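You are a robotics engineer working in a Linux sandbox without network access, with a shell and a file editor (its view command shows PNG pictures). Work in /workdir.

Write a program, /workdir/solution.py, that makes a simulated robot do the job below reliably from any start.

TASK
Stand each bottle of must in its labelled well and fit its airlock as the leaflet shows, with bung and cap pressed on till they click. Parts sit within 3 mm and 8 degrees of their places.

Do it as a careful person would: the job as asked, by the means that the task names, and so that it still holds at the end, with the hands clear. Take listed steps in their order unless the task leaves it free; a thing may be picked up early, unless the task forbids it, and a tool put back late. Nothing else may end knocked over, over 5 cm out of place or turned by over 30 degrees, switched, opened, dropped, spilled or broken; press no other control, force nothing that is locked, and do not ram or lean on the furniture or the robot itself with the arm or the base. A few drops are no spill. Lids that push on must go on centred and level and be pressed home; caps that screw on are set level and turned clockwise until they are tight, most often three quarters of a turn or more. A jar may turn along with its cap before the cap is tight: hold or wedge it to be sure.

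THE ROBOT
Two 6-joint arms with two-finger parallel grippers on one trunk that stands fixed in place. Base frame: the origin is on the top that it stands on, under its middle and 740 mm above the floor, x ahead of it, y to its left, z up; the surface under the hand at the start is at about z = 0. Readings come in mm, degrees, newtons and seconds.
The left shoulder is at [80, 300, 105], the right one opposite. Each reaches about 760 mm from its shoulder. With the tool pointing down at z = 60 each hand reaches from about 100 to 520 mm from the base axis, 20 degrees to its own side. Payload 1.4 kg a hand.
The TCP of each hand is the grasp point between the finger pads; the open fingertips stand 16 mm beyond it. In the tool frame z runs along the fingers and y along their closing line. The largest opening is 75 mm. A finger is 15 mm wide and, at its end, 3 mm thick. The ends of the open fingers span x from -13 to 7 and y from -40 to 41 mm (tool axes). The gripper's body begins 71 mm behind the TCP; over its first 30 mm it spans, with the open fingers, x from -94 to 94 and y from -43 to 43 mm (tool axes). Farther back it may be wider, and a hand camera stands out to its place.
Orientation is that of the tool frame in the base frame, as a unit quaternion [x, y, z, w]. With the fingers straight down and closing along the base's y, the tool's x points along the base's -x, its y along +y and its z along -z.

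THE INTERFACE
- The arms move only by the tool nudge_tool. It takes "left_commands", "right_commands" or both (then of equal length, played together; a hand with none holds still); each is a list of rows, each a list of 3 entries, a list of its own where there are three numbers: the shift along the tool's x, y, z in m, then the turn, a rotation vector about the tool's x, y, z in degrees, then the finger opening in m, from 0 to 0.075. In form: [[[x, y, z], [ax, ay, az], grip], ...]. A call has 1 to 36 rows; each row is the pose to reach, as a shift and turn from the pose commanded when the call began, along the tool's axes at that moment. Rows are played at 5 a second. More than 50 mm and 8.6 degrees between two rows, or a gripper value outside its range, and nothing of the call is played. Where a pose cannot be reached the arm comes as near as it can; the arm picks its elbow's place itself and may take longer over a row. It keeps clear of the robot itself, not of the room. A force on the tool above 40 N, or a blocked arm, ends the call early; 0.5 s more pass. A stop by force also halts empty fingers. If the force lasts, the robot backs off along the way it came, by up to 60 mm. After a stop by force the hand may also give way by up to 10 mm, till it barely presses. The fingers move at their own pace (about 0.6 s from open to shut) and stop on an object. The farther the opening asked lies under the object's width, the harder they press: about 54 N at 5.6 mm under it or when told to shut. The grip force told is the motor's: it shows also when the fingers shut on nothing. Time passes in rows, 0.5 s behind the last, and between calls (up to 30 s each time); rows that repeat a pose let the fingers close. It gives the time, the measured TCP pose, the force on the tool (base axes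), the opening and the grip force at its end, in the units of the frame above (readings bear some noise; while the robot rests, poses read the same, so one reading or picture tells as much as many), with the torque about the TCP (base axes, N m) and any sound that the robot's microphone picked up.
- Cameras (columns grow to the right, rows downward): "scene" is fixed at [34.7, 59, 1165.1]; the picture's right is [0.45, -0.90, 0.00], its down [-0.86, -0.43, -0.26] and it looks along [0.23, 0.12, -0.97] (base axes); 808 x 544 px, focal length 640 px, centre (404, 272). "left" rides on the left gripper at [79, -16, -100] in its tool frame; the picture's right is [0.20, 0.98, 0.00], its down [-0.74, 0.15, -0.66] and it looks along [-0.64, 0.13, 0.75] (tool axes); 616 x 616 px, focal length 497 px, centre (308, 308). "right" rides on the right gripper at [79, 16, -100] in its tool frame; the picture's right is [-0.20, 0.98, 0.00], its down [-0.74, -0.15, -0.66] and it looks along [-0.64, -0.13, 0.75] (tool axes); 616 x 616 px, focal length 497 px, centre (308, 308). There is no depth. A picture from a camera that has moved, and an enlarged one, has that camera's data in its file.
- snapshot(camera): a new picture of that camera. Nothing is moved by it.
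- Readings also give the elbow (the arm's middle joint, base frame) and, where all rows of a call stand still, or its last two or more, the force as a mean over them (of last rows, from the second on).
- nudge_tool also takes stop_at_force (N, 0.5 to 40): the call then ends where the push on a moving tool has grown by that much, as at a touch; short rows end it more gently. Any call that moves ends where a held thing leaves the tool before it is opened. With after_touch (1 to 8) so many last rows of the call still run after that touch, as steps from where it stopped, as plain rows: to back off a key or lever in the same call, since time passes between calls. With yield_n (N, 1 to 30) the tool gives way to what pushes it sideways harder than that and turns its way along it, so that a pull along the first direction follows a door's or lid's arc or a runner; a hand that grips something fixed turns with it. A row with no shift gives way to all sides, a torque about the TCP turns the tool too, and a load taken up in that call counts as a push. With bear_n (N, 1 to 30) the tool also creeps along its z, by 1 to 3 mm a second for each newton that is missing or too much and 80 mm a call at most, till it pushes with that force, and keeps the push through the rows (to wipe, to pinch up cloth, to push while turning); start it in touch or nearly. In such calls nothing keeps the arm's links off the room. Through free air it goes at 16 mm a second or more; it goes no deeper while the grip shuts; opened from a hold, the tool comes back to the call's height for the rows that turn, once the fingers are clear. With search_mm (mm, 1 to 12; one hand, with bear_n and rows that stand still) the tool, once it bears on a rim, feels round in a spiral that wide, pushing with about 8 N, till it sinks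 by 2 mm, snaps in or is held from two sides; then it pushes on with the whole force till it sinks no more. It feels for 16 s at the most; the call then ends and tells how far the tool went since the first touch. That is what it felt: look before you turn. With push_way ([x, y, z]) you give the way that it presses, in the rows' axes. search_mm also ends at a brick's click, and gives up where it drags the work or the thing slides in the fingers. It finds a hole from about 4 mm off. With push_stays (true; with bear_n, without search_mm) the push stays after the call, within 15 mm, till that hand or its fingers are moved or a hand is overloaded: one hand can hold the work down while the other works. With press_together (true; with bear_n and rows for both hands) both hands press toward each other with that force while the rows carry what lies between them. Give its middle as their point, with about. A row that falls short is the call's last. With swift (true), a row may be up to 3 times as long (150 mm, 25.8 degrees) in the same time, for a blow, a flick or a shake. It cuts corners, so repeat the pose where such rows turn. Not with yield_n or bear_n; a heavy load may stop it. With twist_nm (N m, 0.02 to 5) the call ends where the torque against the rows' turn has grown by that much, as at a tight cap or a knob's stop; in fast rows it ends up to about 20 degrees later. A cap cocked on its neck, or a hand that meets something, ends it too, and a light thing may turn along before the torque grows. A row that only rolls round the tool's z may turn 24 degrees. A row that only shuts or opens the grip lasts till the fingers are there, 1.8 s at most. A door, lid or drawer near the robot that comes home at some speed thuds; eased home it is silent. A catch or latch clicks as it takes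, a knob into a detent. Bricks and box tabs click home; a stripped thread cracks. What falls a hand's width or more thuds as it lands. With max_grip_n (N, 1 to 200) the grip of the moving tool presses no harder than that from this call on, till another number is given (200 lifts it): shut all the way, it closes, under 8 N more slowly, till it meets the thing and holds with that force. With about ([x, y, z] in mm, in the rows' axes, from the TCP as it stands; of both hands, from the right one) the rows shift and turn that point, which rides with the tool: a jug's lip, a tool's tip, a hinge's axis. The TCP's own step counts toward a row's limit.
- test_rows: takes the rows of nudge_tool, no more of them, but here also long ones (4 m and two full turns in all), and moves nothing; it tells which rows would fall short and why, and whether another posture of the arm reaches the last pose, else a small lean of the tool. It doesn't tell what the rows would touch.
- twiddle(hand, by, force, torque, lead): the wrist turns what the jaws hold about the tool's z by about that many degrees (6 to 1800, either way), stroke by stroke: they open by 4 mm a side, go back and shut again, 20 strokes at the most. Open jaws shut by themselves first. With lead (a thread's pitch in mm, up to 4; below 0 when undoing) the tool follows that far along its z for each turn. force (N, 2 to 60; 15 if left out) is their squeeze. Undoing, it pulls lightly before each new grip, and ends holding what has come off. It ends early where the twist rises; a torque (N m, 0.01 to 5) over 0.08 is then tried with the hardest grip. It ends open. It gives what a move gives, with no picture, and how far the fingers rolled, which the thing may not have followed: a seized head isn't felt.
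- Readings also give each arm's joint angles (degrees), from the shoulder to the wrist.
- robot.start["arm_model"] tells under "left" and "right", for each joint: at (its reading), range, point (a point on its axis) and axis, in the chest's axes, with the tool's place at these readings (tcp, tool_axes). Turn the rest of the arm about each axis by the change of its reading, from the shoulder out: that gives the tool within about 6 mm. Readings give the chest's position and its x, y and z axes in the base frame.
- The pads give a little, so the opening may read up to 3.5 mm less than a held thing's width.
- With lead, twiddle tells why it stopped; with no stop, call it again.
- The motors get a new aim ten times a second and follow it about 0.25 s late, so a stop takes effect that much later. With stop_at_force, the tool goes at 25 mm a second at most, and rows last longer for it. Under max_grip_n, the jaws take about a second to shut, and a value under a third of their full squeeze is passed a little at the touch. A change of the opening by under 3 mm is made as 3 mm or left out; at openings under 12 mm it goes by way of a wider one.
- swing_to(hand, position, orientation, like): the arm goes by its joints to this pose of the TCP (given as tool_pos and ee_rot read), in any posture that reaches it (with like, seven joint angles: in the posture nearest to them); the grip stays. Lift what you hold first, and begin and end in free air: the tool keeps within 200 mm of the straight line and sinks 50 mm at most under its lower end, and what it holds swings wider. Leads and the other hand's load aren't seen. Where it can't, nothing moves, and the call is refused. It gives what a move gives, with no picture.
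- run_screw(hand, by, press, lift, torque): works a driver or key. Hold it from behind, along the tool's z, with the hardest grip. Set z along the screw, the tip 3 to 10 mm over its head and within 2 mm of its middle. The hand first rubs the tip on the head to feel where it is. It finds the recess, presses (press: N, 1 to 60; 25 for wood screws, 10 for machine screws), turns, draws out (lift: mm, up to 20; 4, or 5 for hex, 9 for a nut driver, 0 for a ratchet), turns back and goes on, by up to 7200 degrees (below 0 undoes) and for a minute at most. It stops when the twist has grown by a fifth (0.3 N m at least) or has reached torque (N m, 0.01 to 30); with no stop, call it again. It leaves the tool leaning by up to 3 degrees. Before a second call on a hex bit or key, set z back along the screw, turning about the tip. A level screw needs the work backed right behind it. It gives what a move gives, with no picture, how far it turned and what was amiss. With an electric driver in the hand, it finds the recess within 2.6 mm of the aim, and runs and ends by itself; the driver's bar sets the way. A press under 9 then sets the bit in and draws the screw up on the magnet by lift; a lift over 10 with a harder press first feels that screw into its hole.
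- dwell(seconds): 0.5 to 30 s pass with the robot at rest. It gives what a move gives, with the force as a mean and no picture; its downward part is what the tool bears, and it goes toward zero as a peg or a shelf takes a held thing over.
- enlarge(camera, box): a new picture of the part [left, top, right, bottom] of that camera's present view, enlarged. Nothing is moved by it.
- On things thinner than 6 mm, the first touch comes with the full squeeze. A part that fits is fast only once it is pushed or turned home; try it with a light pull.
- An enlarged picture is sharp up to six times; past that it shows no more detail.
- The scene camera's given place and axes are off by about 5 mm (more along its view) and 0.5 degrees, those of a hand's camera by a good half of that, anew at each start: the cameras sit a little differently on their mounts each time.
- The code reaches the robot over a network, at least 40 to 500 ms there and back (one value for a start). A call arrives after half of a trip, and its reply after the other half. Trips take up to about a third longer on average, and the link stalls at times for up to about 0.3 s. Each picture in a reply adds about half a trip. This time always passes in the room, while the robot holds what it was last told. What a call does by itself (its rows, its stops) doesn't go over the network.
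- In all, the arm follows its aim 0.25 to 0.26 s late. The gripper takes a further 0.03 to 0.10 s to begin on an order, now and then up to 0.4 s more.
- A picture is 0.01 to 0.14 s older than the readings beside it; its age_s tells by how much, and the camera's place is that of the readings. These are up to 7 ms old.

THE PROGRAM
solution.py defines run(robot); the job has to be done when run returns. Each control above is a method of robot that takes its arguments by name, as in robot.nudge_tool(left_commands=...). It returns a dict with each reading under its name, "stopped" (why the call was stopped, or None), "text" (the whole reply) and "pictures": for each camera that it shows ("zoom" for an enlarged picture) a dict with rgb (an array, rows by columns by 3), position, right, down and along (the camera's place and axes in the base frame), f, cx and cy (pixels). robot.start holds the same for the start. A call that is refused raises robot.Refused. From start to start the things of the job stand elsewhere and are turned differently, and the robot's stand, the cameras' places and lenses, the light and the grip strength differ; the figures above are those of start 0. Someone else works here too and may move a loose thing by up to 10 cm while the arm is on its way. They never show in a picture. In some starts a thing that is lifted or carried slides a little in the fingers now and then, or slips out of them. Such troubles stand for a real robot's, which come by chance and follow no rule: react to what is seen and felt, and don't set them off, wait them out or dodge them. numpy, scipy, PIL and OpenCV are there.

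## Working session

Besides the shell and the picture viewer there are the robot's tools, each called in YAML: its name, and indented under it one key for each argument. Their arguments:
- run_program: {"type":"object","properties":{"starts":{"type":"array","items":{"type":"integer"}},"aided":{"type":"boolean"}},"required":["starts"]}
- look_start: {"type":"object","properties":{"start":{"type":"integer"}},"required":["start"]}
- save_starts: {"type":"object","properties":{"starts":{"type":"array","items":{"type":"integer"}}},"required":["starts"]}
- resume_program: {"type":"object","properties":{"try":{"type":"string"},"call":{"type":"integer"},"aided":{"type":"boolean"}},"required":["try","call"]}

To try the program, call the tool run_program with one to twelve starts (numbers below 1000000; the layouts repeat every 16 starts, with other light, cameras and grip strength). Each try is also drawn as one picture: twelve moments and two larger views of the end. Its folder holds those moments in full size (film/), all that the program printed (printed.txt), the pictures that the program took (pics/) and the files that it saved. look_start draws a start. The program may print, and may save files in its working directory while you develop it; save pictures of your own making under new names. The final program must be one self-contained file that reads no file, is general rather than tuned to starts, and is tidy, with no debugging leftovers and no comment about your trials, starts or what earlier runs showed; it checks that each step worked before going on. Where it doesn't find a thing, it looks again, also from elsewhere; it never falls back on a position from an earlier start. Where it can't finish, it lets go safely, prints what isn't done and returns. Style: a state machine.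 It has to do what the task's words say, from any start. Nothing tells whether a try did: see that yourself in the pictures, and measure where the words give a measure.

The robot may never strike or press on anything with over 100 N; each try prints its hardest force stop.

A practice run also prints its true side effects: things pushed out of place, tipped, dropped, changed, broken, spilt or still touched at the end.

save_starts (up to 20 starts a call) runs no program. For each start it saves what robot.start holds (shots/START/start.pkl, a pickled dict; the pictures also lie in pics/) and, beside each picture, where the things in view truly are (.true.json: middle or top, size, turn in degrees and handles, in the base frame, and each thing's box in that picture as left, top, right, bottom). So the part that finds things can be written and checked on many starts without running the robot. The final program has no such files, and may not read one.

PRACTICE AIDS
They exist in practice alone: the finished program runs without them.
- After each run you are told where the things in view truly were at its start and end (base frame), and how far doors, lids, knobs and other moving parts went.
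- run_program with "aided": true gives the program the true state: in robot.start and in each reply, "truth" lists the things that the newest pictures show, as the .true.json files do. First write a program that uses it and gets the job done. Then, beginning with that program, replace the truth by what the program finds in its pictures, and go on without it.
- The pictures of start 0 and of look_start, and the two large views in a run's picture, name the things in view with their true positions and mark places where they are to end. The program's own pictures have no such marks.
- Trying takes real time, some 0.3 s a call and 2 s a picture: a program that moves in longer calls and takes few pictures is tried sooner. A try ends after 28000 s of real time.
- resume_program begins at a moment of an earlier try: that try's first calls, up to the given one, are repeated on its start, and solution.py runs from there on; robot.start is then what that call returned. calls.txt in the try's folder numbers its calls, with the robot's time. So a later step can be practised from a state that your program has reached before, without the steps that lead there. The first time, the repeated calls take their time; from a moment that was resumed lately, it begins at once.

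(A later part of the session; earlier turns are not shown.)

```bash
cd /workdir && cat src/40_shapes.py src/60_cameras.py
```

```text
# ---------------------------------------------------------------------------------------------
# What the things look like
# ---------------------------------------------------------------------------------------------

# A colour is a list of boxes in (lightness, redness, yellowness): logarithms of ratios to the
# colour of the table, which cancels the light and the camera's cast.
COLOURS = {
    "red": [((-1.6, 1.0), (0.28, 2.0), (-0.35, 0.45))],
    "scarlet": [((-0.3, 1.0), (0.25, 2.0), (-0.35, -0.01))],
    "orange": [((-0.4, 1.0), (0.28, 0.85), (0.01, 0.35))],
    "blue": [((-1.2, 1.0), (-1.2, -0.38), (-0.9, -0.32))],
    "white": [((0.08, 1.5), (-0.32, -0.075), (-0.3, -0.04))],
    "grey": [((-0.8, 1.5), (-0.32, -0.075), (-0.3, -0.04))],
    "wood": [((0.15, 0.95), (-0.07, 0.08), (0.085, 0.26)), ((0.42, 0.95), (-0.14, 0.0), (0.06, 0.26))],
    "plum": [((-1.5, -0.4), (0.08, 0.6), (-0.5, -0.02))],
    "grape": [((-1.3, 0.1), (-0.5, -0.09), (0.15, 1.3))],
    "quince": [((-1.2, 0.1), (-0.03, 0.22), (0.28, 1.6))],
    "plum foam": [((-0.45, 0.8), (-0.2, -0.05), (-0.13, 0.035))],
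    "grape foam": [((-0.5, 0.9), (-0.4, -0.15), (-0.01, 0.4))],
    "quince foam": [((-0.4, 0.9), (-0.16, -0.03), (0.04, 0.4))],
    "table": [((-0.5, 0.35), (-0.06, 0.06), (-0.07, 0.075))],
}
DOTS = {"plum": ((0.15, 2.0), (-2.0, 0.08)), "grape": ((-2.0, -0.07), (0.2, 3.0)), "quince": ((0.07, 0.7), (0.35, 3.0))}
SOFTNESS = np.array([0.2, 0.04, 0.04])


def arc(radius, z, first=-165, last=165, count=12):
    """Points on a level circle; the angle 0 lies along x."""
    angles = np.radians(np.linspace(first, last, count))
    return np.stack([radius * np.cos(angles), radius * np.sin(angles), np.full(count, float(z))], -1)


def rim(radius, low, high, margin):
    """Points just outside (or inside) the silhouette of an upright cylinder that is seen from -x."""
    r = radius + margin
    return np.vstack([arc(r, high + margin / 2, -90, 90, 9), arc(r, low - margin / 2, 90, 270, 9),
                      arc(r, (low + high) / 2, -90, 90, 2)])


def lattice(xs, ys, zs):
    return np.array(list(itertools.product(xs, ys, zs)), float)


class Lathe:
    """A turned solid about z. Its profile (radius, z) runs from the axis at the foot to that at the top."""

    def __init__(self, profile):
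        self.profile = np.array(profile, float)
        steps = np.diff(self.profile, axis=0)
        self.lengths = norm(steps)
        self.facing = unit(np.stack([steps[:, 1], -steps[:, 0]], -1))
        self.radius, self.top = self.profile.max(0)
        self.pivot = self.top / 2
        section = np.zeros((int(self.top * 10) + 5, int(self.radius * 10) + 5), np.uint8)
        cv2.fillPoly(section, [np.round(self.profile * 10 + [0, 2]).astype(np.int32)], 1)
        self.section = cv2.erode(section, np.ones((3, 3), np.uint8)) > 0

    def blocks(self, points, ways):
        """Whether the rays from these points run into the solid."""
        reach = np.arange(0.5, 2.6 * self.radius, max(0.5, self.radius / 30))
        spots = points[:, None] + ways[:, None] * reach[:, None]
        rows = np.clip(np.round(spots[..., 2] * 10 + 2).astype(int), 0, self.section.shape[0] - 1)
        columns = np.minimum(np.round(norm(spots[..., :2]) * 10).astype(int), self.section.shape[1] - 1)
        return self.section[rows, columns].any(1)

    def outline(self, eye, step):
        """Points and tangents of the edges that show from eye: limbs, rims and creases."""
        off, side = max(norm(eye[:2]), 1e-6), heading(eye)
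        parts = []
        for k, ((r, z), (out, up)) in enumerate(zip(self.profile, self.facing)):
            if k and r > 0.5:
                angles = np.linspace(-180, 180, max(8, int(6.3 * r / step)), endpoint=False)
                both = self.facing[k - 1:k + 1]
                seen = both[:, :1] * (off * np.cos(np.radians(angles)) - r) + both[:, 1:] * (eye[2] - z) > 0
                bend = np.linalg.det(both)
                shown = ((seen[0] ^ seen[1]) & (bend > 0)) | (seen.all(0) & (abs(bend) > 0.45))
                normal = unit(both.sum(0))
                local = np.array([[r, 0, z], [0, 1, 0], [normal[0], 0, normal[1]]])
                parts.append(local @ about(2, angles[shown] + side).swapaxes(1, 2))
            if out > 0.05 and self.lengths[k] > 1.5 and abs(r - up * (eye[2] - z) / out) < off:
                angle = np.degrees(np.arccos((r - up * (eye[2] - z) / out) / off))
                count = max(1, int(self.lengths[k] / step))
                local = np.tile([[r, 0, z], [-up, 0, out], [out, 0, up]], (count, 1, 1))
                local[:, 0] += local[:, 1] * self.lengths[k] * (np.arange(count)[:, None] + 0.5) / count
                parts += [local @ about(2, side + sign * angle).T for sign in (1, -1)]
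        points, tangents, normals = np.concatenate(parts).swapaxes(0, 1)
        free = ~self.blocks(points + 0.1 * normals, unit(eye - points))
        return points[free], tangents[free]

    def hulls(self):
        """Convex clouds of points that together make up the silhouette."""
        return [np.vstack([arc(r0, z0, count=16), arc(r1, z1, count=16)])
                for (r0, z0), (r1, z1) in zip(self.profile, self.profile[1:]) if z1 > z0]


class Clear:
    """Turned solids that show through one another."""

    def __init__(self, *solids):
        self.solids = solids
        self.radius, self.top = solids[0].radius, solids[0].top
        self.pivot = 0.75 * self.top
        self.hulls = solids[0].hulls

    def outline(self, eye, step):
        return [np.vstack(part) for part in zip(*(solid.outline(eye, step) for solid in self.solids))]


class Squeezed:
    """A turned solid that is pressed to a share of its width along y."""

    def __init__(self, solid, share):
        self.solid, self.scale = solid, np.array([1.0, share, 1.0])
        self.radius, self.top, self.pivot = solid.radius, solid.top, solid.pivot

    def outline(self, eye, step):
        return [part * self.scale for part in self.solid.outline(eye / self.scale, step)]

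    def hulls(self):
        return [cloud * self.scale for cloud in self.solid.hulls()]


class Portion:
    """The edges of a turned solid that lie above a height and outside a radius."""

    def __init__(self, solid, above=0.0, outside=0.0):
        self.solid, self.above, self.outside = solid, above, outside
        self.radius, self.top, self.pivot = solid.radius, solid.top, (above + solid.top) / 2
        self.hulls = solid.hulls

    def outline(self, eye, step):
        points, tangents = self.solid.outline(eye, step)
        kept = (points[:, 2] >= self.above) & (norm(points[:, :2]) >= self.outside)
        return points[kept], tangents[kept]


class Block:
    """A box on the table, long along x, with round wells in its top."""

    def __init__(self, size, wells=(), well_radius=0.0):
        self.size, self.wells, self.well_radius = np.array(size, float), wells, well_radius
        self.radius, self.top = norm(self.size[:2]) / 2, self.size[2]
        self.pivot = self.top

    def outline(self, eye, step):
        half, middle = self.size / 2, self.top / 2 * UP
        points, tangents = [], []
        for along, first, second in np.eye(3)[[[0, 1, 2], [1, 2, 0], [2, 0, 1]]]:
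            for a, b in itertools.product((first, -first), (second, -second)):
                centre = middle + (a + b) * half
                if max(a @ (eye - centre), b @ (eye - centre)) > 0 and (a + b)[2] >= 0:
                    spread = np.arange(step - along @ half, along @ half, 2 * step)
                    points.append(centre + spread[:, None] * along)
                    tangents.append(np.tile(along, (len(spread), 1)))
        for x in self.wells:
            circle = arc(1.0, 0.0, -177, 177, int(6.3 * self.well_radius / step))
            points.append(circle * self.well_radius + [x, 0, self.top])
            tangents.append(np.cross(UP, circle))
        return np.vstack(points), np.vstack(tangents)

    def hulls(self):
        x, y = self.size[:2] / 2
        return [lattice((-x, x), (-y, y), (0, self.top))]


BUNG = Lathe([(0, 0), (11.2, 0), (11.6, 16), (16, 16), (16, 27), (15, 28), (6.5, 28), (5, 26.5), (5, 8), (0, 8)])
CUP = Lathe([(0, 0), (4.6, 0), (4.6, 20.5), (17.2, 20.5), (17.2, 54.9), (16.2, 55.9), (14, 55.9), (14, 24),
             (4.6, 24), (4.6, 62.8), (3.4, 64), (0, 64)])
BELL = Lathe([(0, 0), (9.5, 0), (9.5, 31.6), (8, 33.1), (0, 33.1)])
CAP = Lathe([(0, 0), (20.6, 0), (20.6, 22.5), (19.1, 24), (0, 24)])
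BOTTLE = Clear(Lathe([(0, 0), (28, 0), (30, 3), (30, 86), (28.4, 95), (23.4, 103), (18.4, 113), (15.5, 121),
                      (15.5, 133.5), (16.55, 133.5), (16.55, 142), (13.3, 142), (13.3, 100), (0, 100)]),
               Lathe([(0, 4), (27.4, 4), (27.4, 88.3), (25.55, 92.3), (25.35, 92.3), (24.35, 97.5), (0, 97.5)]))
WELLS, WELL_FLOOR = (-96.0, 0.0, 96.0), 10.0
HOLDER = Block((288, 96, 38), WELLS, 32.5)
RACK = Block((202, 52, 8))
EASEL = Block((420, 193, 265))
FLAVOURS = ("plum", "grape", "quince")


def easel_face(across, up):
    """Points on the leaflet, which leans back; up runs from 0 at its foot to 1 at its top."""
    return np.array([[x, -96.5 + 150 * u, 265 * u] for x in across for u in up])


def label(well, side):
    """Points on the dot and on the paper of a well's label, if it is on the holder's side y = side * 48."""
    dot = lattice(28.5 + np.array([-3, 0, 3]), [48], (15.5, 18.5, 21.5))
    return [points * [side, side, 1] + [well, 0, 0] for points in (dot, lattice(range(-34, 20, 6), [48], (8.5, 28.5)))]


def bottle_probes(flavour):
    return [(arc(18, 96.5, -110, 110, 10), f"{flavour} foam", 0.5),
            (np.vstack([arc(25, z, 115, 245, 5) for z in (12, 24, 72, 84)]), flavour, 0.5),
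            (rim(30, 0, 90, 5), f"{flavour} foam", -0.5), (rim(30, 0, 90, 5), flavour, -0.5)]


@dataclass(frozen=True, eq=False)
class Kind:
    """Probes are (points, colour, weight). Those of a round thing are given as seen from -x."""
    name: str
    shape: object
    count: int
    probes: list
    yaws: tuple = ()
    rest: Pose = field(default_factory=lambda: Pose(np.zeros(3)))


KINDS = {kind.name: kind for kind in [
    Kind("leaflet", EASEL, 1,
         [(easel_face(range(-195, 196, 39), (0.04, 0.25, 0.5, 0.75, 0.96)), "white", 1.0),
          (np.vstack([easel_face(range(-195, 196, 26), (-0.05, 1.05)),
                      easel_face((-224, 224), np.linspace(0, 1, 10))]), "white", -1.0)], tuple(range(-120, -59, 4))),
    Kind("holder", HOLDER, 1,
         [(np.vstack([lattice(range(-135, 136, 30), (-41, 41), [38]), lattice((-137, -48, 48, 137), (-20, 0, 20), [38])]),
           "wood", 1.0),
          (np.vstack([lattice(range(-135, 136, 30), (-56, 56), [38]), lattice((-152, 152), range(-40, 41, 20), [38])]),
           "wood", -1.0)], tuple(range(0, 180, 4))),
    Kind("rack", RACK, 1,
         [(lattice(range(-95, 96, 19), (-19, 19), [8]), "wood", 1.0),
          (np.vstack([lattice(range(-95, 96, 19), (-35, 35), [8]), lattice((-110, 110), range(-20, 21, 10), [8])]),
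           "wood", -1.0)], tuple(range(0, 180, 6))),
    *[Kind(flavour, BOTTLE, 1, bottle_probes(flavour)) for flavour in FLAVOURS],
    Kind("bung", BUNG, 3, [(arc(11, 28), "orange", 0.6), (rim(16, 16, 28, -3), "red", 0.4),
                           (rim(16, 6, 28, 3), "red", -1.0)]),
    Kind("cup", CUP, 3, [(arc(15.4, 55.9, count=16), "white", 0.6), (rim(17.2, 20.5, 55.9, -3), "grey", 0.4),
                         (arc(10, 55.9), "white", -0.3), (rim(17.2, 20.5, 55.9, 3.5), "grey", -1.0)]),
    Kind("bell", BELL, 3, [(rim(9.5, 0, 33, -3), "blue", 1.0), (rim(9.5, 0, 33, 3), "blue", -1.0)]),
    Kind("cap", CAP, 3, [(np.vstack([arc(6, 24, count=4), arc(15, 24)]), "scarlet", 0.6),
                         (rim(20.6, 0, 24, -3), "red", 0.4), (rim(20.6, 0, 24, 3), "red", -1.0)]),
]}
LYING = {kind.name: kind for kind in [
    Kind("cup", CUP, 3,
         [(lattice((-7, 0, 7, 14, 20), (-8, 0, 8), [28]), "white", 0.75),
          (lattice((-29, -25, -21), [0], [17.2]), "grey", 0.25),
          (np.vstack([lattice((-7, 6, 19), (-24, 24), [17.2]), lattice((-28, 36), (-12, 12), [17.2]),
                      lattice([41], [0], [17.2])]), "grey", -1.6)],
         tuple(range(0, 360, 10)), Pose(np.array([-32.0, 0.0, 17.2]), about(1, 90.0))),
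]}
PART_KINDS = [KINDS[name] for name in ("bung", "cup", "bell", "cap")] + list(LYING.values())


def mosaic(link, camera, whole, low, high, scale, boxes):
    """The part of a whole picture between the pixels low and high, magnified by scale and overlaid with enlarged
    pictures of the boxes. These are sharper and better exposed; they are brought to one brightness."""
    focal, centre = scale * whole["f"], scale * (np.array([whole["cx"], whole["cy"]]) - low)
    size = (scale * (np.array(high) - low)).astype(int).tolist()

    def laid_out(picture):
        share = focal / picture["f"]
        shift = centre - 0.5 - share * np.array(optics(picture)[1])
        return cv2.warpAffine(picture["rgb"].astype(np.float32), np.column_stack([share * np.eye(2), shift]), size,
                              borderValue=[np.nan] * 3)

    rgb = np.nan_to_num(laid_out(whole), nan=100.0)
    for box in boxes:
        part = laid_out(link.picture(camera, box))
        covered = np.isfinite(part).all(2)
        old, new = rgb[covered][::50] + 1, part[covered][::50] + 1
        unclipped = np.maximum(old, new) <= max(np.median(np.maximum(old, new)), 235)
        rgb[covered] = part[covered] * np.median(old[unclipped] / new[unclipped])
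    return {**whole, "rgb": rgb, "f": focal, "cx": centre[0], "cy": centre[1]}


class Fingers:
    """The edges of both open fingers as the hand's camera sees them, in tool axes."""

    OUTER = np.array([[8.2, 1.7, 14.0], [8.8, 6.6, -15.2], [10.2, 21.2, -52.0]])
    INNER = np.array([[6.3, 0.0, 15.0], [-4.0, 0.0, 15.0], [-16.3, -0.2, 0.5], [-44.0, 1.5, -32.0]])
    radius, pivot = 50.0, 0.0

    def __init__(self, opening):
        self.opening = opening

    def both(self, points):
        return [(points + [0, self.opening / 2, 0]) * [1, sign, 1] for sign in (1, -1)]

    def outline(self, eye, step):
        """Tangents run so that the picture's normals point from the fingers into the open."""
        points, tangents = [], []
        for line, sense in ((self.OUTER[:2], 1), (self.INNER, -1)):
            for corners, sign in zip(self.both(line), (sense, -sense)):
                for a, b in zip(corners, corners[1:]):
                    points.append(a + np.linspace(0.08, 0.85, 10)[:, None] * (b - a))
                    tangents.append(np.tile(sign * unit(b - a), (10, 1)))
        return np.vstack(points), np.vstack(tangents)

    def hulls(self):
        tip = np.vstack([self.OUTER[:2], self.INNER[:3], [[-29, 0, -15], [-29, 6.6, -15], [8.8, 0, -15]]])
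        root = np.vstack([tip[[1, 5, 6, 7]], lattice((-70, 11), (0, 27), (-62, -72))])
        return self.both(tip) + self.both(root) + [lattice((-90, 8), (-75, 75), (-58, -90))]


class HandCamera:
    """A hand's camera. Its views are placed by the arm's readings, so what it measures relative to
    the tool is exact even where those are off. error: the arm's zero."""

    LIKELY_ERROR = np.array([0.6, 0.6, 0.6, 3.0, 2.5, 3.0])
    LIKELY_BEND = np.array([0.3, 0.3, 0.3, 0.5, 0.4, 0.4])

    def __init__(self, arm):
        picture = arm.link.picture(arm.hand)
        self.arm, self.error = arm, arm.zero
        self.mount, self.support = arm.read_pose.inverse() @ camera_pose(picture), 0.6
        self.optics = optics(picture)

    def corrected(self, view, error, bend=0.0):
        return correction(self.arm.hand, view.joints, error, bend) @ view.told

    def lens(self, tool):
        return Lens(tool @ self.mount, *self.optics)

    def frame(self, points):
        """The square part of the picture that holds these points."""
        lens = self.lens(self.arm.pose)
        pixels = np.clip(lens.project(points), 0, lens.size)
        side = int(np.clip(np.ptp(pixels, axis=0).max(), lens.size[0] / 6 + 1, lens.size[0]))
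        corner = np.clip((pixels.max(0) + pixels.min(0) - side) / 2, 0, lens.size - side).astype(int)
        return [*corner, *(corner + side)] if side < 0.9 * lens.size[0] else None

    def view(self, picture):
        view = View(picture, self, self.arm.read_pose @ self.mount, self.arm.read_joints)
        view.hide([self.arm.pose.apply(cloud) for cloud in Fingers(self.arm.opening).hulls()], 0.7)
        return view

    def look(self, points=None):
        """A view of these points, or the whole view."""
        return self.view(self.arm.link.picture(self.arm.hand, None if points is None else self.frame(points)))

    def survey(self):
        """The whole view, with the part beyond the fingers taken apart so that they do not set its exposure."""
        link, size = self.arm.link, np.array(self.optics[2])
        side = int(0.52 * size[0])
        boxes = [0, 0, side, side], [size[0] - side, 0, size[0], side]
        return self.view(mosaic(link, self.arm.hand, link.picture(self.arm.hand), (0, 0), size * [1, 0.8], 1.4, boxes))

    def calibrate(self):
        """Finds how the camera sits on its mount from the outline of the open fingers; the best fit counts."""
        view = View(self.arm.link.picture(self.arm.hand), told=self.mount)
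        fingers = Fingers(self.arm.opening)
        points, _, normals = traced(view, fingers, Pose(np.zeros(3)), 1.0)
        local = lattice(np.arange(-8, 8.1, 0.8), np.arange(-8, 8.1, 0.8), np.arange(-18, 18.1, 2))
        shifts = local @ self.mount.rot.T
        pixels = view.project(points + shifts[:, None])
        light = cv2.GaussianBlur(np.log(view.rgb.mean(2) + 20), (0, 0), 2.0)
        contrast = abs(view.lookup(light, pixels + 3 * normals) - view.lookup(light, pixels - 3 * normals))
        guess = Pose(shifts[(np.minimum(contrast, 0.5).mean(1) - 0.0004 * norm(local * [1, 1, 0.5]) ** 2).argmax()])
        result = fit(view, fingers, guess, [3, 3, 3, 0.1, 0.1, 0.1], (1.5, 1.0, 0.7, 0.5))
        if result.support > self.support:
            self.mount, self.support = result.pose.inverse() @ self.mount, result.support


class SceneCamera:
    """The fixed camera. error: how far (mm, degrees) it sits off its told pose, in its own axes."""

    LIKELY_ERROR = np.array([2.5, 2.5, 6.0, 0.27, 0.27, 0.27])

    def __init__(self, link):
        self.link, self.error = link, np.zeros(6)

    def corrected(self, view, error, bend=0.0):
        return view.told @ Pose(error[:3], turn(error[3:]))

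    def survey(self):
        """A view of the table with about a pixel for each mm."""
        whole = self.link.picture("scene")
        lens = Lens(camera_pose(whole), *optics(whole))
        pixels = np.clip(lens.project(lattice((0, 780), (-800, 900), (0, 200))), 0, lens.size)
        low, high = pixels.min(0), pixels.max(0)
        zoom = np.clip(1.0 / lens.scale([300, 0, 0]), 1.84, 5.0)
        tile = lens.size / zoom
        counts = np.ceil((high - low) / (0.96 * tile)).astype(int)
        corners = np.clip(list(itertools.product(*map(np.linspace, low, np.maximum(high - tile, low), counts))),
                          0, lens.size - tile)
        return View(mosaic(self.link, "scene", whole, low, high, 1.08 * zoom, np.hstack([corners, corners + tile])), self)


class Sightings:
    """The things found in some views, as points and upright axes in the axes of their cameras."""

    def __init__(self, views):
        rows = []
        for index, view in enumerate(views):
            for thing in view.found:
                shape, big = thing.shape, thing.shape in (BOTTLE, HOLDER)
                spots = [[x, 0, shape.top] for x in WELLS[::2]] if shape is HOLDER else [[0, 0, shape.pivot]]
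                for spot in spots if thing.quality > 0.35 and thing.name in (*PIECES, "holder") else ():
                    point, lying = thing.pose.apply(spot), (view.eye @ thing.pose).axis[2] < 0.7
                    pixel = norm(point) / view.focal
                    rows.append((index, thing.name, point, thing.pose.axis, shape.radius if lying else spot[2],
                                 np.hypot(2.5 if view.close else 1.0, 0.7 * pixel),
                                 norm(point) * (0.5 * pixel / shape.radius if view.close else 0.2), big and view.close))
        self.count = len(rows)
        (self.view, self.name, self.point, self.axis,
         self.height, self.across, self.along, self.upright) = map(np.array, zip(*rows) if rows else [[]] * 8)

    def placed(self, eyes):
        """The points, the lines of sight to them and the axes, in the base frame."""
        pos, rot = np.array([eye.pos for eye in eyes])[self.view], np.array([eye.rot for eye in eyes])[self.view]
        rays, axes = ((rot @ vectors[..., None])[..., 0] for vectors in (self.point, self.axis))
        return pos + rays, unit(rays), axes

    def misfit(self, eyes, slack):
        """A function of the eyes that tells how far the things are from standing upright on the table, and at
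        one place in all views. Sightings are paired as they lie now, give or take slack (mm)."""
        points, rays, _ = self.placed(eyes)
        spreads = (np.hypot(self.across, slack)[:, None, None] ** 2 * np.eye(3)
                   + self.along[:, None, None] ** 2 * rays[:, :, None] * rays[:, None])
        first, second = np.nonzero((self.name[:, None] == self.name) & (self.view[:, None] < self.view))
        scales = np.linalg.inv(np.linalg.cholesky(spreads[first] + spreads[second]))
        apart = norm((scales @ (points[first] - points[second])[..., None])[..., 0])
        rivals = ((first[:, None] == first) & (self.view[second][:, None] == self.view[second])
                  | (second[:, None] == second) & (self.view[first][:, None] == self.view[first]))
        paired = (apart < 4) & ~(rivals & (apart < apart[:, None])).any(1)
        first, second, scales = first[paired], second[paired], scales[paired]

        def misses(eyes):
            points, _, axes = self.placed(eyes)
            return np.concatenate([(scales @ (points[first] - points[second])[..., None]).ravel(),
                                   (points[:, 2] - self.height) / np.sqrt(spreads[:, 2, 2]),
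                                   np.degrees(axes[self.upright, :2]).ravel() / np.hypot(0.7, slack / 8)])
        return misses


def adjust(cameras, views):
    """Finds the errors of the cameras' poses from the things found in their views. Each view of a hand
    lies a little off besides, as its arm bends."""
    sightings, close = Sightings(views), [view for view in views if view.close]
    likely = np.array([camera.LIKELY_ERROR for camera in cameras] + [HandCamera.LIKELY_BEND] * len(close))

    def eyes(shares):
        errors = dict(zip(cameras + close, shares.reshape(likely.shape) * likely))
        return [view.camera.corrected(view, errors[view.camera], errors.get(view)) for view in views]

    def softened(misses):
        return np.sign(misses) * 2 * np.sqrt(np.log1p(np.square(misses / 2)))

    shares = np.zeros(likely.size)
    for slack in (30.0, 15.0, 7.0, 3.0, 0.0) if sightings.count else ():
        misses = sightings.misfit(eyes(shares), slack)
        shares = least_squares(lambda shares: np.append(softened(misses(eyes(shares))), shares), shares, max_nfev=6).x
    for camera, error in zip(cameras, shares.reshape(likely.shape) * likely):
        camera.error[:] = error
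    for view, eye in zip(views, eyes(shares)):
        view.eye = eye
```

```bash
cd /workdir && cat src/50_vision.py
```

```text
# ---------------------------------------------------------------------------------------------
# Finding things in pictures
# ---------------------------------------------------------------------------------------------

def camera_pose(picture):
    u, _, vt = np.linalg.svd(np.array([picture["right"], picture["down"], picture["along"]], float).T)
    return Pose(np.array(picture["position"], float), u @ vt)


def optics(picture):
    """Focal length, centre and size."""
    return picture["f"], (picture["cx"] - 0.5, picture["cy"] - 0.5), picture["rgb"].shape[1::-1]


def tone(rgb, reference):
    """Lightness, redness and yellowness against a reference colour."""
    logs = np.log((rgb + 10) / (reference + 10)).astype(np.float32)
    return logs @ np.array([[1 / 3, 1, 0], [1 / 3, -1, 1], [1 / 3, 0, -1]], np.float32)


class Lens:
    """A pinhole camera: its pose, focal length, centre and picture size."""

    def __init__(self, eye, focal, centre, size):
        self.eye, self.focal, self.centre, self.size = eye, focal, np.array(centre), np.array(size)

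    def project(self, points):
        local = self.eye.local(points)
        return self.centre + self.focal * local[..., :2] / np.maximum(local[..., 2:], 1e-3)

    def scale(self, point):
        """Pixels for each mm at a point."""
        return self.focal / max(self.eye.local(point)[2], 1.0)

    def inside(self, pixels, margin=2):
        return ((pixels >= margin) & (pixels <= self.size - 1 - margin)).all(-1)


class View(Lens):
    """A picture, with a mask of the parts of it that are hidden by something in front.
    doubt: how far (mm, degrees) a thing may lie from the place on the table at which it shows."""

    def __init__(self, picture, camera=None, told=None, joints=None):
        """told: the camera's pose as the readings have it; joints: the readings of the arm that carries it."""
        self.camera, self.told, self.joints = camera, told or camera_pose(picture), joints
        super().__init__(camera.corrected(self, camera.error) if camera else self.told, *optics(picture))
        self.rgb = cv2.GaussianBlur(picture["rgb"].astype(np.float32), (0, 0), 0.8)
        self.hidden = np.zeros(self.rgb.shape[:2], np.uint8)
        self.close = joints is not None
        self.doubt = np.array([10, 10, 8, 3, 3, 8] if self.close else [8, 8, 0.5, 0.3, 0.3, 8])
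        self.maps, self.found = {}, []

    @contextmanager
    def masking(self):
        """What is hidden within this block shows again after it."""
        hidden = self.hidden.copy()
        try:
            yield
        finally:
            self.hidden = hidden

    def covers(self, points):
        """Which of the points are in the picture, and near enough to tell small things apart."""
        return self.inside(self.project(points)) & (norm(points - self.eye.pos) < (640 if self.close else np.inf))

    def blur(self, point):
        """How well (mm) this view tells where on the table a thing at this point stands."""
        return np.hypot(2.5, 2.0 / self.scale(point)) / max(unit(self.eye.pos - point)[2], 0.2)

    def lookup(self, image, pixels):
        spots = np.clip(pixels + 0.5, 0, self.size - 1).astype(int)
        return image[spots[..., 1], spots[..., 0]]

    def shows(self, pixels):
        return self.inside(pixels) & (self.lookup(self.hidden, pixels) == 0)

    def hide(self, hulls, margin=1.0):
        """Masks the convex hulls of these clouds of points, widened by margin (mm)."""
        for cloud in hulls:
            cloud = cloud[self.eye.local(cloud)[:, 2] > 15]
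            if len(cloud) > 2:
                hull = cv2.convexHull(np.clip(self.project(cloud), -9999, 9999).round().astype(np.int32))
                cv2.fillConvexPoly(self.hidden, hull, 1)
                width = int(2 * margin * self.scale(cloud.mean(0)))
                cv2.polylines(self.hidden, [hull], True, 1, min(max(width, 1), 200))

    def hide_balls(self, balls, margin):
        for ball in balls:
            if self.eye.local(ball[:3])[2] > 60:
                cv2.circle(self.hidden, self.project(ball[:3]).astype(int).tolist(),
                           int(1.1 * (ball[3] + margin) * self.scale(ball[:3])), 1, -1)

    def table_colour(self):
        for side in (400, 700):
            pixels = self.project(lattice(range(100, 560, 10), range(-side, side + 1, 10), [0]))
            pixels = pixels[self.shows(pixels)]
            if len(pixels) > 150:
                return np.median(self.lookup(self.rgb, pixels), 0)
        return np.median(self.rgb.reshape(-1, 3), 0)

    def likeness(self, colour):
        """How well each pixel matches a colour, from 0 to 1."""
        if not self.maps:
            self.maps["tone"] = cv2.split(tone(self.rgb, self.table_colour()))
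        if colour not in self.maps:
            depths = [np.min([np.minimum(channel - low, high - channel) / np.float32(soft)
                              for channel, (low, high), soft in zip(self.maps["tone"], box, SOFTNESS)], 0)
                      for box in COLOURS[colour]]
            self.maps[colour] = np.clip(np.max(depths, 0) + 0.5, 0, 1)
        return self.maps[colour]

    def ridges(self, pixels, normals, reach):
        """The contrast of the edges met from -reach to reach pixels along each normal, and where they lie."""
        steps = np.arange(-reach - 2.0, reach + 3.0)
        sideways = normals[:, ::-1] * [-1, 1]
        profile = 0.0
        for side in (-1.5, 1.5, 0.0):
            spots = ((pixels + side * sideways)[:, None] + normals[:, None] * steps[:, None]).astype(np.float32)
            profile = profile + cv2.remap(self.rgb, spots, None, cv2.INTER_LINEAR, borderMode=cv2.BORDER_REPLICATE) / 3
        slope = norm(profile[:, 2:] - profile[:, :-2]) / 2
        before, here, after = slope[:, :-2], slope[:, 1:-1], slope[:, 2:]
        contrast = here / (profile[:, 2:-2].mean(2) + 40) * ((here >= before) & (here > after))
        bend = np.minimum(before - 2 * here + after, -1e-6)
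        return contrast * self.shows(spots[:, 2:-2]), steps[2:-2] + np.clip(0.5 * (before - after) / bend, -0.5, 0.5)

    def edges(self, pixels, normals, reach):
        """Offset along each normal to the best edge within about reach pixels, and its contrast."""
        contrast, offsets = self.ridges(pixels, normals, int(reach) + 2)
        best = (np.sqrt(np.minimum(contrast, 0.2)) * np.exp(-0.5 * (offsets / reach) ** 2)).argmax(1)
        return offsets[np.arange(len(best)), best], contrast[np.arange(len(best)), best]


def rating(view, probes, origins, yaws, whole=True):
    """How well the colours fit a thing at each of these places; whole marks it down as far as it is out of sight."""
    if len(origins) * len(probes[0][0]) > 100000:
        parts = zip(np.array_split(origins, 8), np.array_split(yaws, 8))
        return np.concatenate([rating(view, probes, *part, whole) for part in parts])
    turns = about(2, yaws).swapaxes(1, 2)
    score, sight = 0.0, 1.0
    for points, colour, weight in probes:
        pixels = view.project(origins[:, None] + points @ turns)
        shown = view.shows(pixels)
        total = (view.lookup(view.likeness(colour), pixels) * shown).sum(1)
        score = score + weight * (total + (0.0 if weight > 0 else 0.5)) / (shown.sum(1) + 0.5)
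        if weight > 0 and whole:
            sight = np.minimum(sight, shown.mean(1))
    return score * np.clip(2.5 * sight - 0.8, 0, 1)


def spaced(points, step):
    return points[(np.round(points[:, :2]) % step == 0).all(1)]


def scan(view, kind, origins, least=0.3, most=6):
    """The best places among origins for a thing of this kind, as (score, pose)."""
    points, colour, _ = kind.probes[0]
    if kind.yaws:
        origins = spaced(origins, 6)
        middle = view.project(origins + points.mean(0)[2] * UP)
        width = int(0.4 * kind.shape.radius * view.scale(origins.mean(0))) + 1 if len(origins) else 1
        nearby = cv2.blur(view.likeness(colour) * (view.hidden == 0), (width, width))
        origins = origins[view.inside(middle) & (view.lookup(nearby, middle) > 0.15)]
        origins, yaws = np.repeat(origins, len(kind.yaws), 0), np.tile(kind.yaws, len(origins))
    else:
        yaws = heading((origins - view.eye.pos).T)
    for count in (3, 9):
        kept = rating(view, [(points[::max(1, len(points) // count)], colour, 1.0)], origins, yaws, False) > 0.25
        origins, yaws = origins[kept], yaws[kept]
    score = rating(view, kind.probes, origins, yaws)
    found = []
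    while len(found) < most and len(score) and score.max() > least:
        best = score.argmax()
        found.append((score[best], Pose(origins[best], about(2, yaws[best]))))
        score[norm(origins - origins[best]) < 1.6 * kind.shape.radius] = 0.0
    return found


@dataclass
class Fit:
    """A fitted pose; support is the share of its outline in sight that lies on edges."""
    pose: Pose
    support: float
    sight: float


def traced(view, shape, pose, step):
    """The outline of a shape in a view: its points, their pixels and the normals in the picture."""
    points, tangents = shape.outline(pose.local(view.eye.pos), step)
    pixels = view.project(pose.apply(points))
    along = unit(view.project(pose.apply(points + 0.1 * tangents)) - pixels)
    return pose.apply(points), pixels, along[:, ::-1] * [1, -1]


class Trace:
    """The part of a shape's outline that is in sight, and how it moves across its normals (pixels)
    for each mm and degree that the shape moves."""

    def __init__(self, view, shape, pose, spacing):
        self.pose, self.centre = pose, pose.along(shape.pivot)
        self.scale = view.scale(self.centre)
        points, pixels, normals = traced(view, shape, pose, max(spacing / self.scale, shape.radius / 25))
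        shown = view.shows(pixels)
        self.sight, self.count = shown.mean(), shown.sum()
        points, self.pixels, self.normals = points[shown], pixels[shown], normals[shown]
        outward = ((self.pixels - view.centre) * self.normals).sum(1, keepdims=True)
        pull = np.hstack([view.focal * self.normals, -outward]) / view.eye.local(points)[:, 2:] @ view.eye.rot.T
        self.slopes = np.hstack([pull, np.radians(np.cross(points - self.centre, pull))])

    def since(self, start):
        return np.concatenate([self.centre - (start @ self.pose.inverse()).apply(self.centre),
                               turn_vector(self.pose.rot @ start.rot.T)])

    def moved(self, change):
        return self.pose.turned(turn(change[3:]), self.centre).shifted(change[:3])


def fit(view, shape, pose, doubt, reaches=(3.0, 2.0, 1.2, 0.8, 0.5, 0.4), prior=None):
    """Pulls a shape's outline onto the edges. doubt: how far it may lie (mm, degrees) from prior."""
    prior, stiffness = prior or pose, np.diag(1 / np.square(doubt))
    for reach in reaches:
        trace = Trace(view, shape, pose, 2.5)
        if trace.count < 12:
            return Fit(pose, 0.0, trace.sight)
        width = max(reach * trace.scale, 2.0)
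        offsets, contrast = view.edges(trace.pixels, trace.normals, width)
        change, noise, slopes = np.zeros(6), width / 4, trace.slopes
        for _ in range(5):
            miss = offsets - slopes @ change
            weights = np.clip(contrast / 0.03, 0, 1) ** 2 / (1 + (miss / noise) ** 2) / (3 * noise) ** 2
            change = np.linalg.solve(slopes.T * weights @ slopes + stiffness,
                                     slopes.T @ (weights * offsets) - stiffness @ trace.since(prior))
        pose = trace.moved(change)
    met = abs(offsets - slopes @ change) < max(1.0, 0.2 * trace.scale)
    return Fit(pose, np.mean(met & (contrast > 0.015)), trace.sight)


def anneal(view, shape, pose, doubt):
    """The pose within doubt whose outline meets most edges, found by a cooling swarm of guesses."""
    trace = Trace(view, shape, pose, 6.0)
    if trace.count < 12:
        return pose
    random = np.random.default_rng(0)
    doubt, slopes = np.array(doubt, np.float32), trace.slopes.astype(np.float32)
    scatter = np.sqrt(np.square(slopes * doubt).sum(1).mean())
    reach = int(min(3 * scatter + 3, 120))
    contrast, _ = view.ridges(trace.pixels, trace.normals, reach)
    strength = np.clip((contrast - 0.008) / 0.04, 0, 1).astype(np.float32) ** 0.7
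    rows = np.arange(trace.count) * strength.shape[1] + reach
    swarm = random.standard_normal((4000, 6), np.float32) * doubt
    for blur in np.geomspace(max(scatter / 4, 1.5), max(0.15 * trace.scale, 0.8), 6):
        near = np.arange(-int(2.5 * blur), int(2.5 * blur) + 1)
        soft = np.exp(grey_dilation(np.log(strength + 1e-4), structure=-0.5 * (near[None] / blur) ** 2))
        score = soft.ravel()[rows + np.clip(np.rint(swarm @ slopes.T), -reach, reach).astype(int)].mean(1)
        score -= 0.006 * np.square(swarm / doubt).sum(1)
        elite = swarm[np.argsort(-score)[:60]]
        spread = np.linalg.cholesky(np.linalg.inv(slopes.T @ slopes / trace.count * 8 / blur ** 2 + np.diag(4 / doubt ** 2)))
        swarm = np.vstack([elite, np.repeat(elite, 20, 0) + random.standard_normal((1200, 6)) @ spread.T]).astype(np.float32)
    return trace.moved(elite[0].astype(float))


@dataclass(eq=False)
class Thing:
    """blur: how well (mm) its place is known; overhead: whether the scene camera has made it out."""
    name: str
    pose: Pose
    quality: float = 1.0
    blur: float = 0.0
    overhead: bool = False

    @property
    def shape(self):
        return KINDS[self.name].shape

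    @property
    def middle(self):
        return self.pose.along(self.shape.top / 2)

    @property
    def lying(self):
        return self.pose.axis[2] < 0.7

    def hulls(self):
        return [self.pose.apply(cloud) for cloud in self.shape.hulls()]


def judged(view, kind, place):
    """The thing at a place that a scan found, rated by its colours, its edges and the table round it."""
    pose = place @ kind.rest
    quality = rating(view, kind.probes, place.pos[None], np.array([heading(place.rot[:, 0])]))[0]
    if kind.shape is not EASEL and quality > 0.2:
        result = fit(view, kind.shape, pose, view.doubt)
        ground = view.project(pose.along(kind.shape.top / 2) * [1, 1, 0] + arc(kind.shape.radius + 22, 0, count=24))
        table = view.lookup(view.likeness("table"), ground)[view.shows(ground)]
        quality *= min(0.2 + result.support, 1.0) * min(0.3 + 2.5 * table.sum() / (len(table) + 1), 1.0)
        quality *= 0.6 + 0.4 * len(table) / len(ground)
        pose = result.pose
    return Thing(kind.name, pose, quality)


def detect(view, kinds, origins, least=0.3):
    """The things of these kinds in a view, best first. Each hides its pixels from those that follow."""
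    options = [(judged(view, kind, place), kind, place) for kind in kinds for _, place in scan(view, kind, origins)]
    things = []
    with view.masking():
        for thing, kind, place in sorted(options, key=lambda option: -option[0].quality):
            if things and thing.quality > least / 2:
                thing = judged(view, kind, place)
            if thing.quality > least:
                things.append(thing)
                view.hide(thing.hulls(), 1.5)
    return things


def likely_shifts(view, shape, pose, spread, count):
    """The shifts across the line of sight, up to spread (mm), that lay most of an outline on edges."""
    scale = view.scale(pose.along(shape.pivot))
    _, pixels, normals = traced(view, shape, pose, max(5 / scale, shape.radius / 20))
    step = spread * scale / 12
    shifts = lattice(np.arange(-12, 13), np.arange(-12, 13), [0])[:, :2] * step
    soft = cv2.GaussianBlur(view.rgb, (0, 0), 0.5 * step)
    spots = pixels + shifts[:, None]
    inner, outer = (view.lookup(soft, spots + way * max(step, 1.5) * normals) for way in (-1, 1))
    shown = view.shows(spots)
    contrast = np.minimum(norm(inner - outer) / ((inner + outer).mean(-1) / 2 + 40), 0.3) ** 0.5
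    score = (contrast * shown).sum(1) / (shown.sum(1) + 0.1 * len(pixels) + 1)
    score *= 1 - 0.15 * (norm(shifts) / (spread * scale)) ** 2
    for _ in range(count):
        shift = shifts[score.argmax()]
        score[norm(shifts - shift) < 4 * step] = 0.0
        yield view.eye.rot[:, :2] @ shift / scale


def locate(view, shape, pose, spread, lean=2.0):
    """Fits a shape that lies within about spread (mm) and lean (degrees) of pose."""
    local = min(spread / 2, 0.12 * shape.radius + 1)
    starts = [pose]
    if spread > 2 * local:
        starts += [pose.shifted(shift) for shift in likely_shifts(view, shape, pose, spread, 4)]
    results = []
    for start in starts:
        for share in (1.0, 0.5):
            start = anneal(view, shape, start, share * np.repeat([local, lean], 3))
        results.append(fit(view, shape, start, np.repeat([spread, lean], 3), (1.0, 0.7, 0.5, 0.4, 0.3), pose))
    return max(results, key=lambda result: result.support * min(result.sight / 0.2, 1.0)
               - 0.03 * (norm(result.pose.along(shape.pivot) - pose.along(shape.pivot)) / spread) ** 2)


def track(view, shape, pose, spread=4.0, lean=1.5):
    """Fits a shape that should lie close to pose, but may have slid."""
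    near, far = (locate(view, shape, pose, scale * spread, scale * lean) for scale in (1, 3))
    return far if far.support > near.support + 0.06 else near


def flavour_of(view, pose):
    """The must whose colours fit the bottle at pose best."""
    yaw = np.array([heading(pose.pos - view.eye.pos)])
    foot = pose.along(90) - 90 * UP
    return max(FLAVOURS, key=lambda flavour: rating(view, KINDS[flavour].probes[:2], foot[None], yaw, False)[0])


def read_labels(view, holder):
    """The wells by flavour, as far as the dots on their labels show."""
    eye = holder.local(view.eye.pos) - 18 * UP
    side, wells = np.sign(eye[1]), {}
    for well in WELLS:
        dot, paper = (view.project(holder.apply(points)) for points in label(well, side))
        if abs(eye[1]) - 48 < 0.25 * norm(eye) or not view.shows(dot).all() or view.shows(paper).mean() < 0.4:
            continue
        shade = tone(*(np.median(view.lookup(view.rgb, pixels[view.shows(pixels)]), 0) for pixels in (dot, paper)))
        for flavour, box in DOTS.items():
            if shade[0] < -0.15 and all(low < value < high for value, (low, high) in zip(shade[1:], box)):
                if flavour in wells:
                    return {}
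                wells[flavour] = well
    return wells
```

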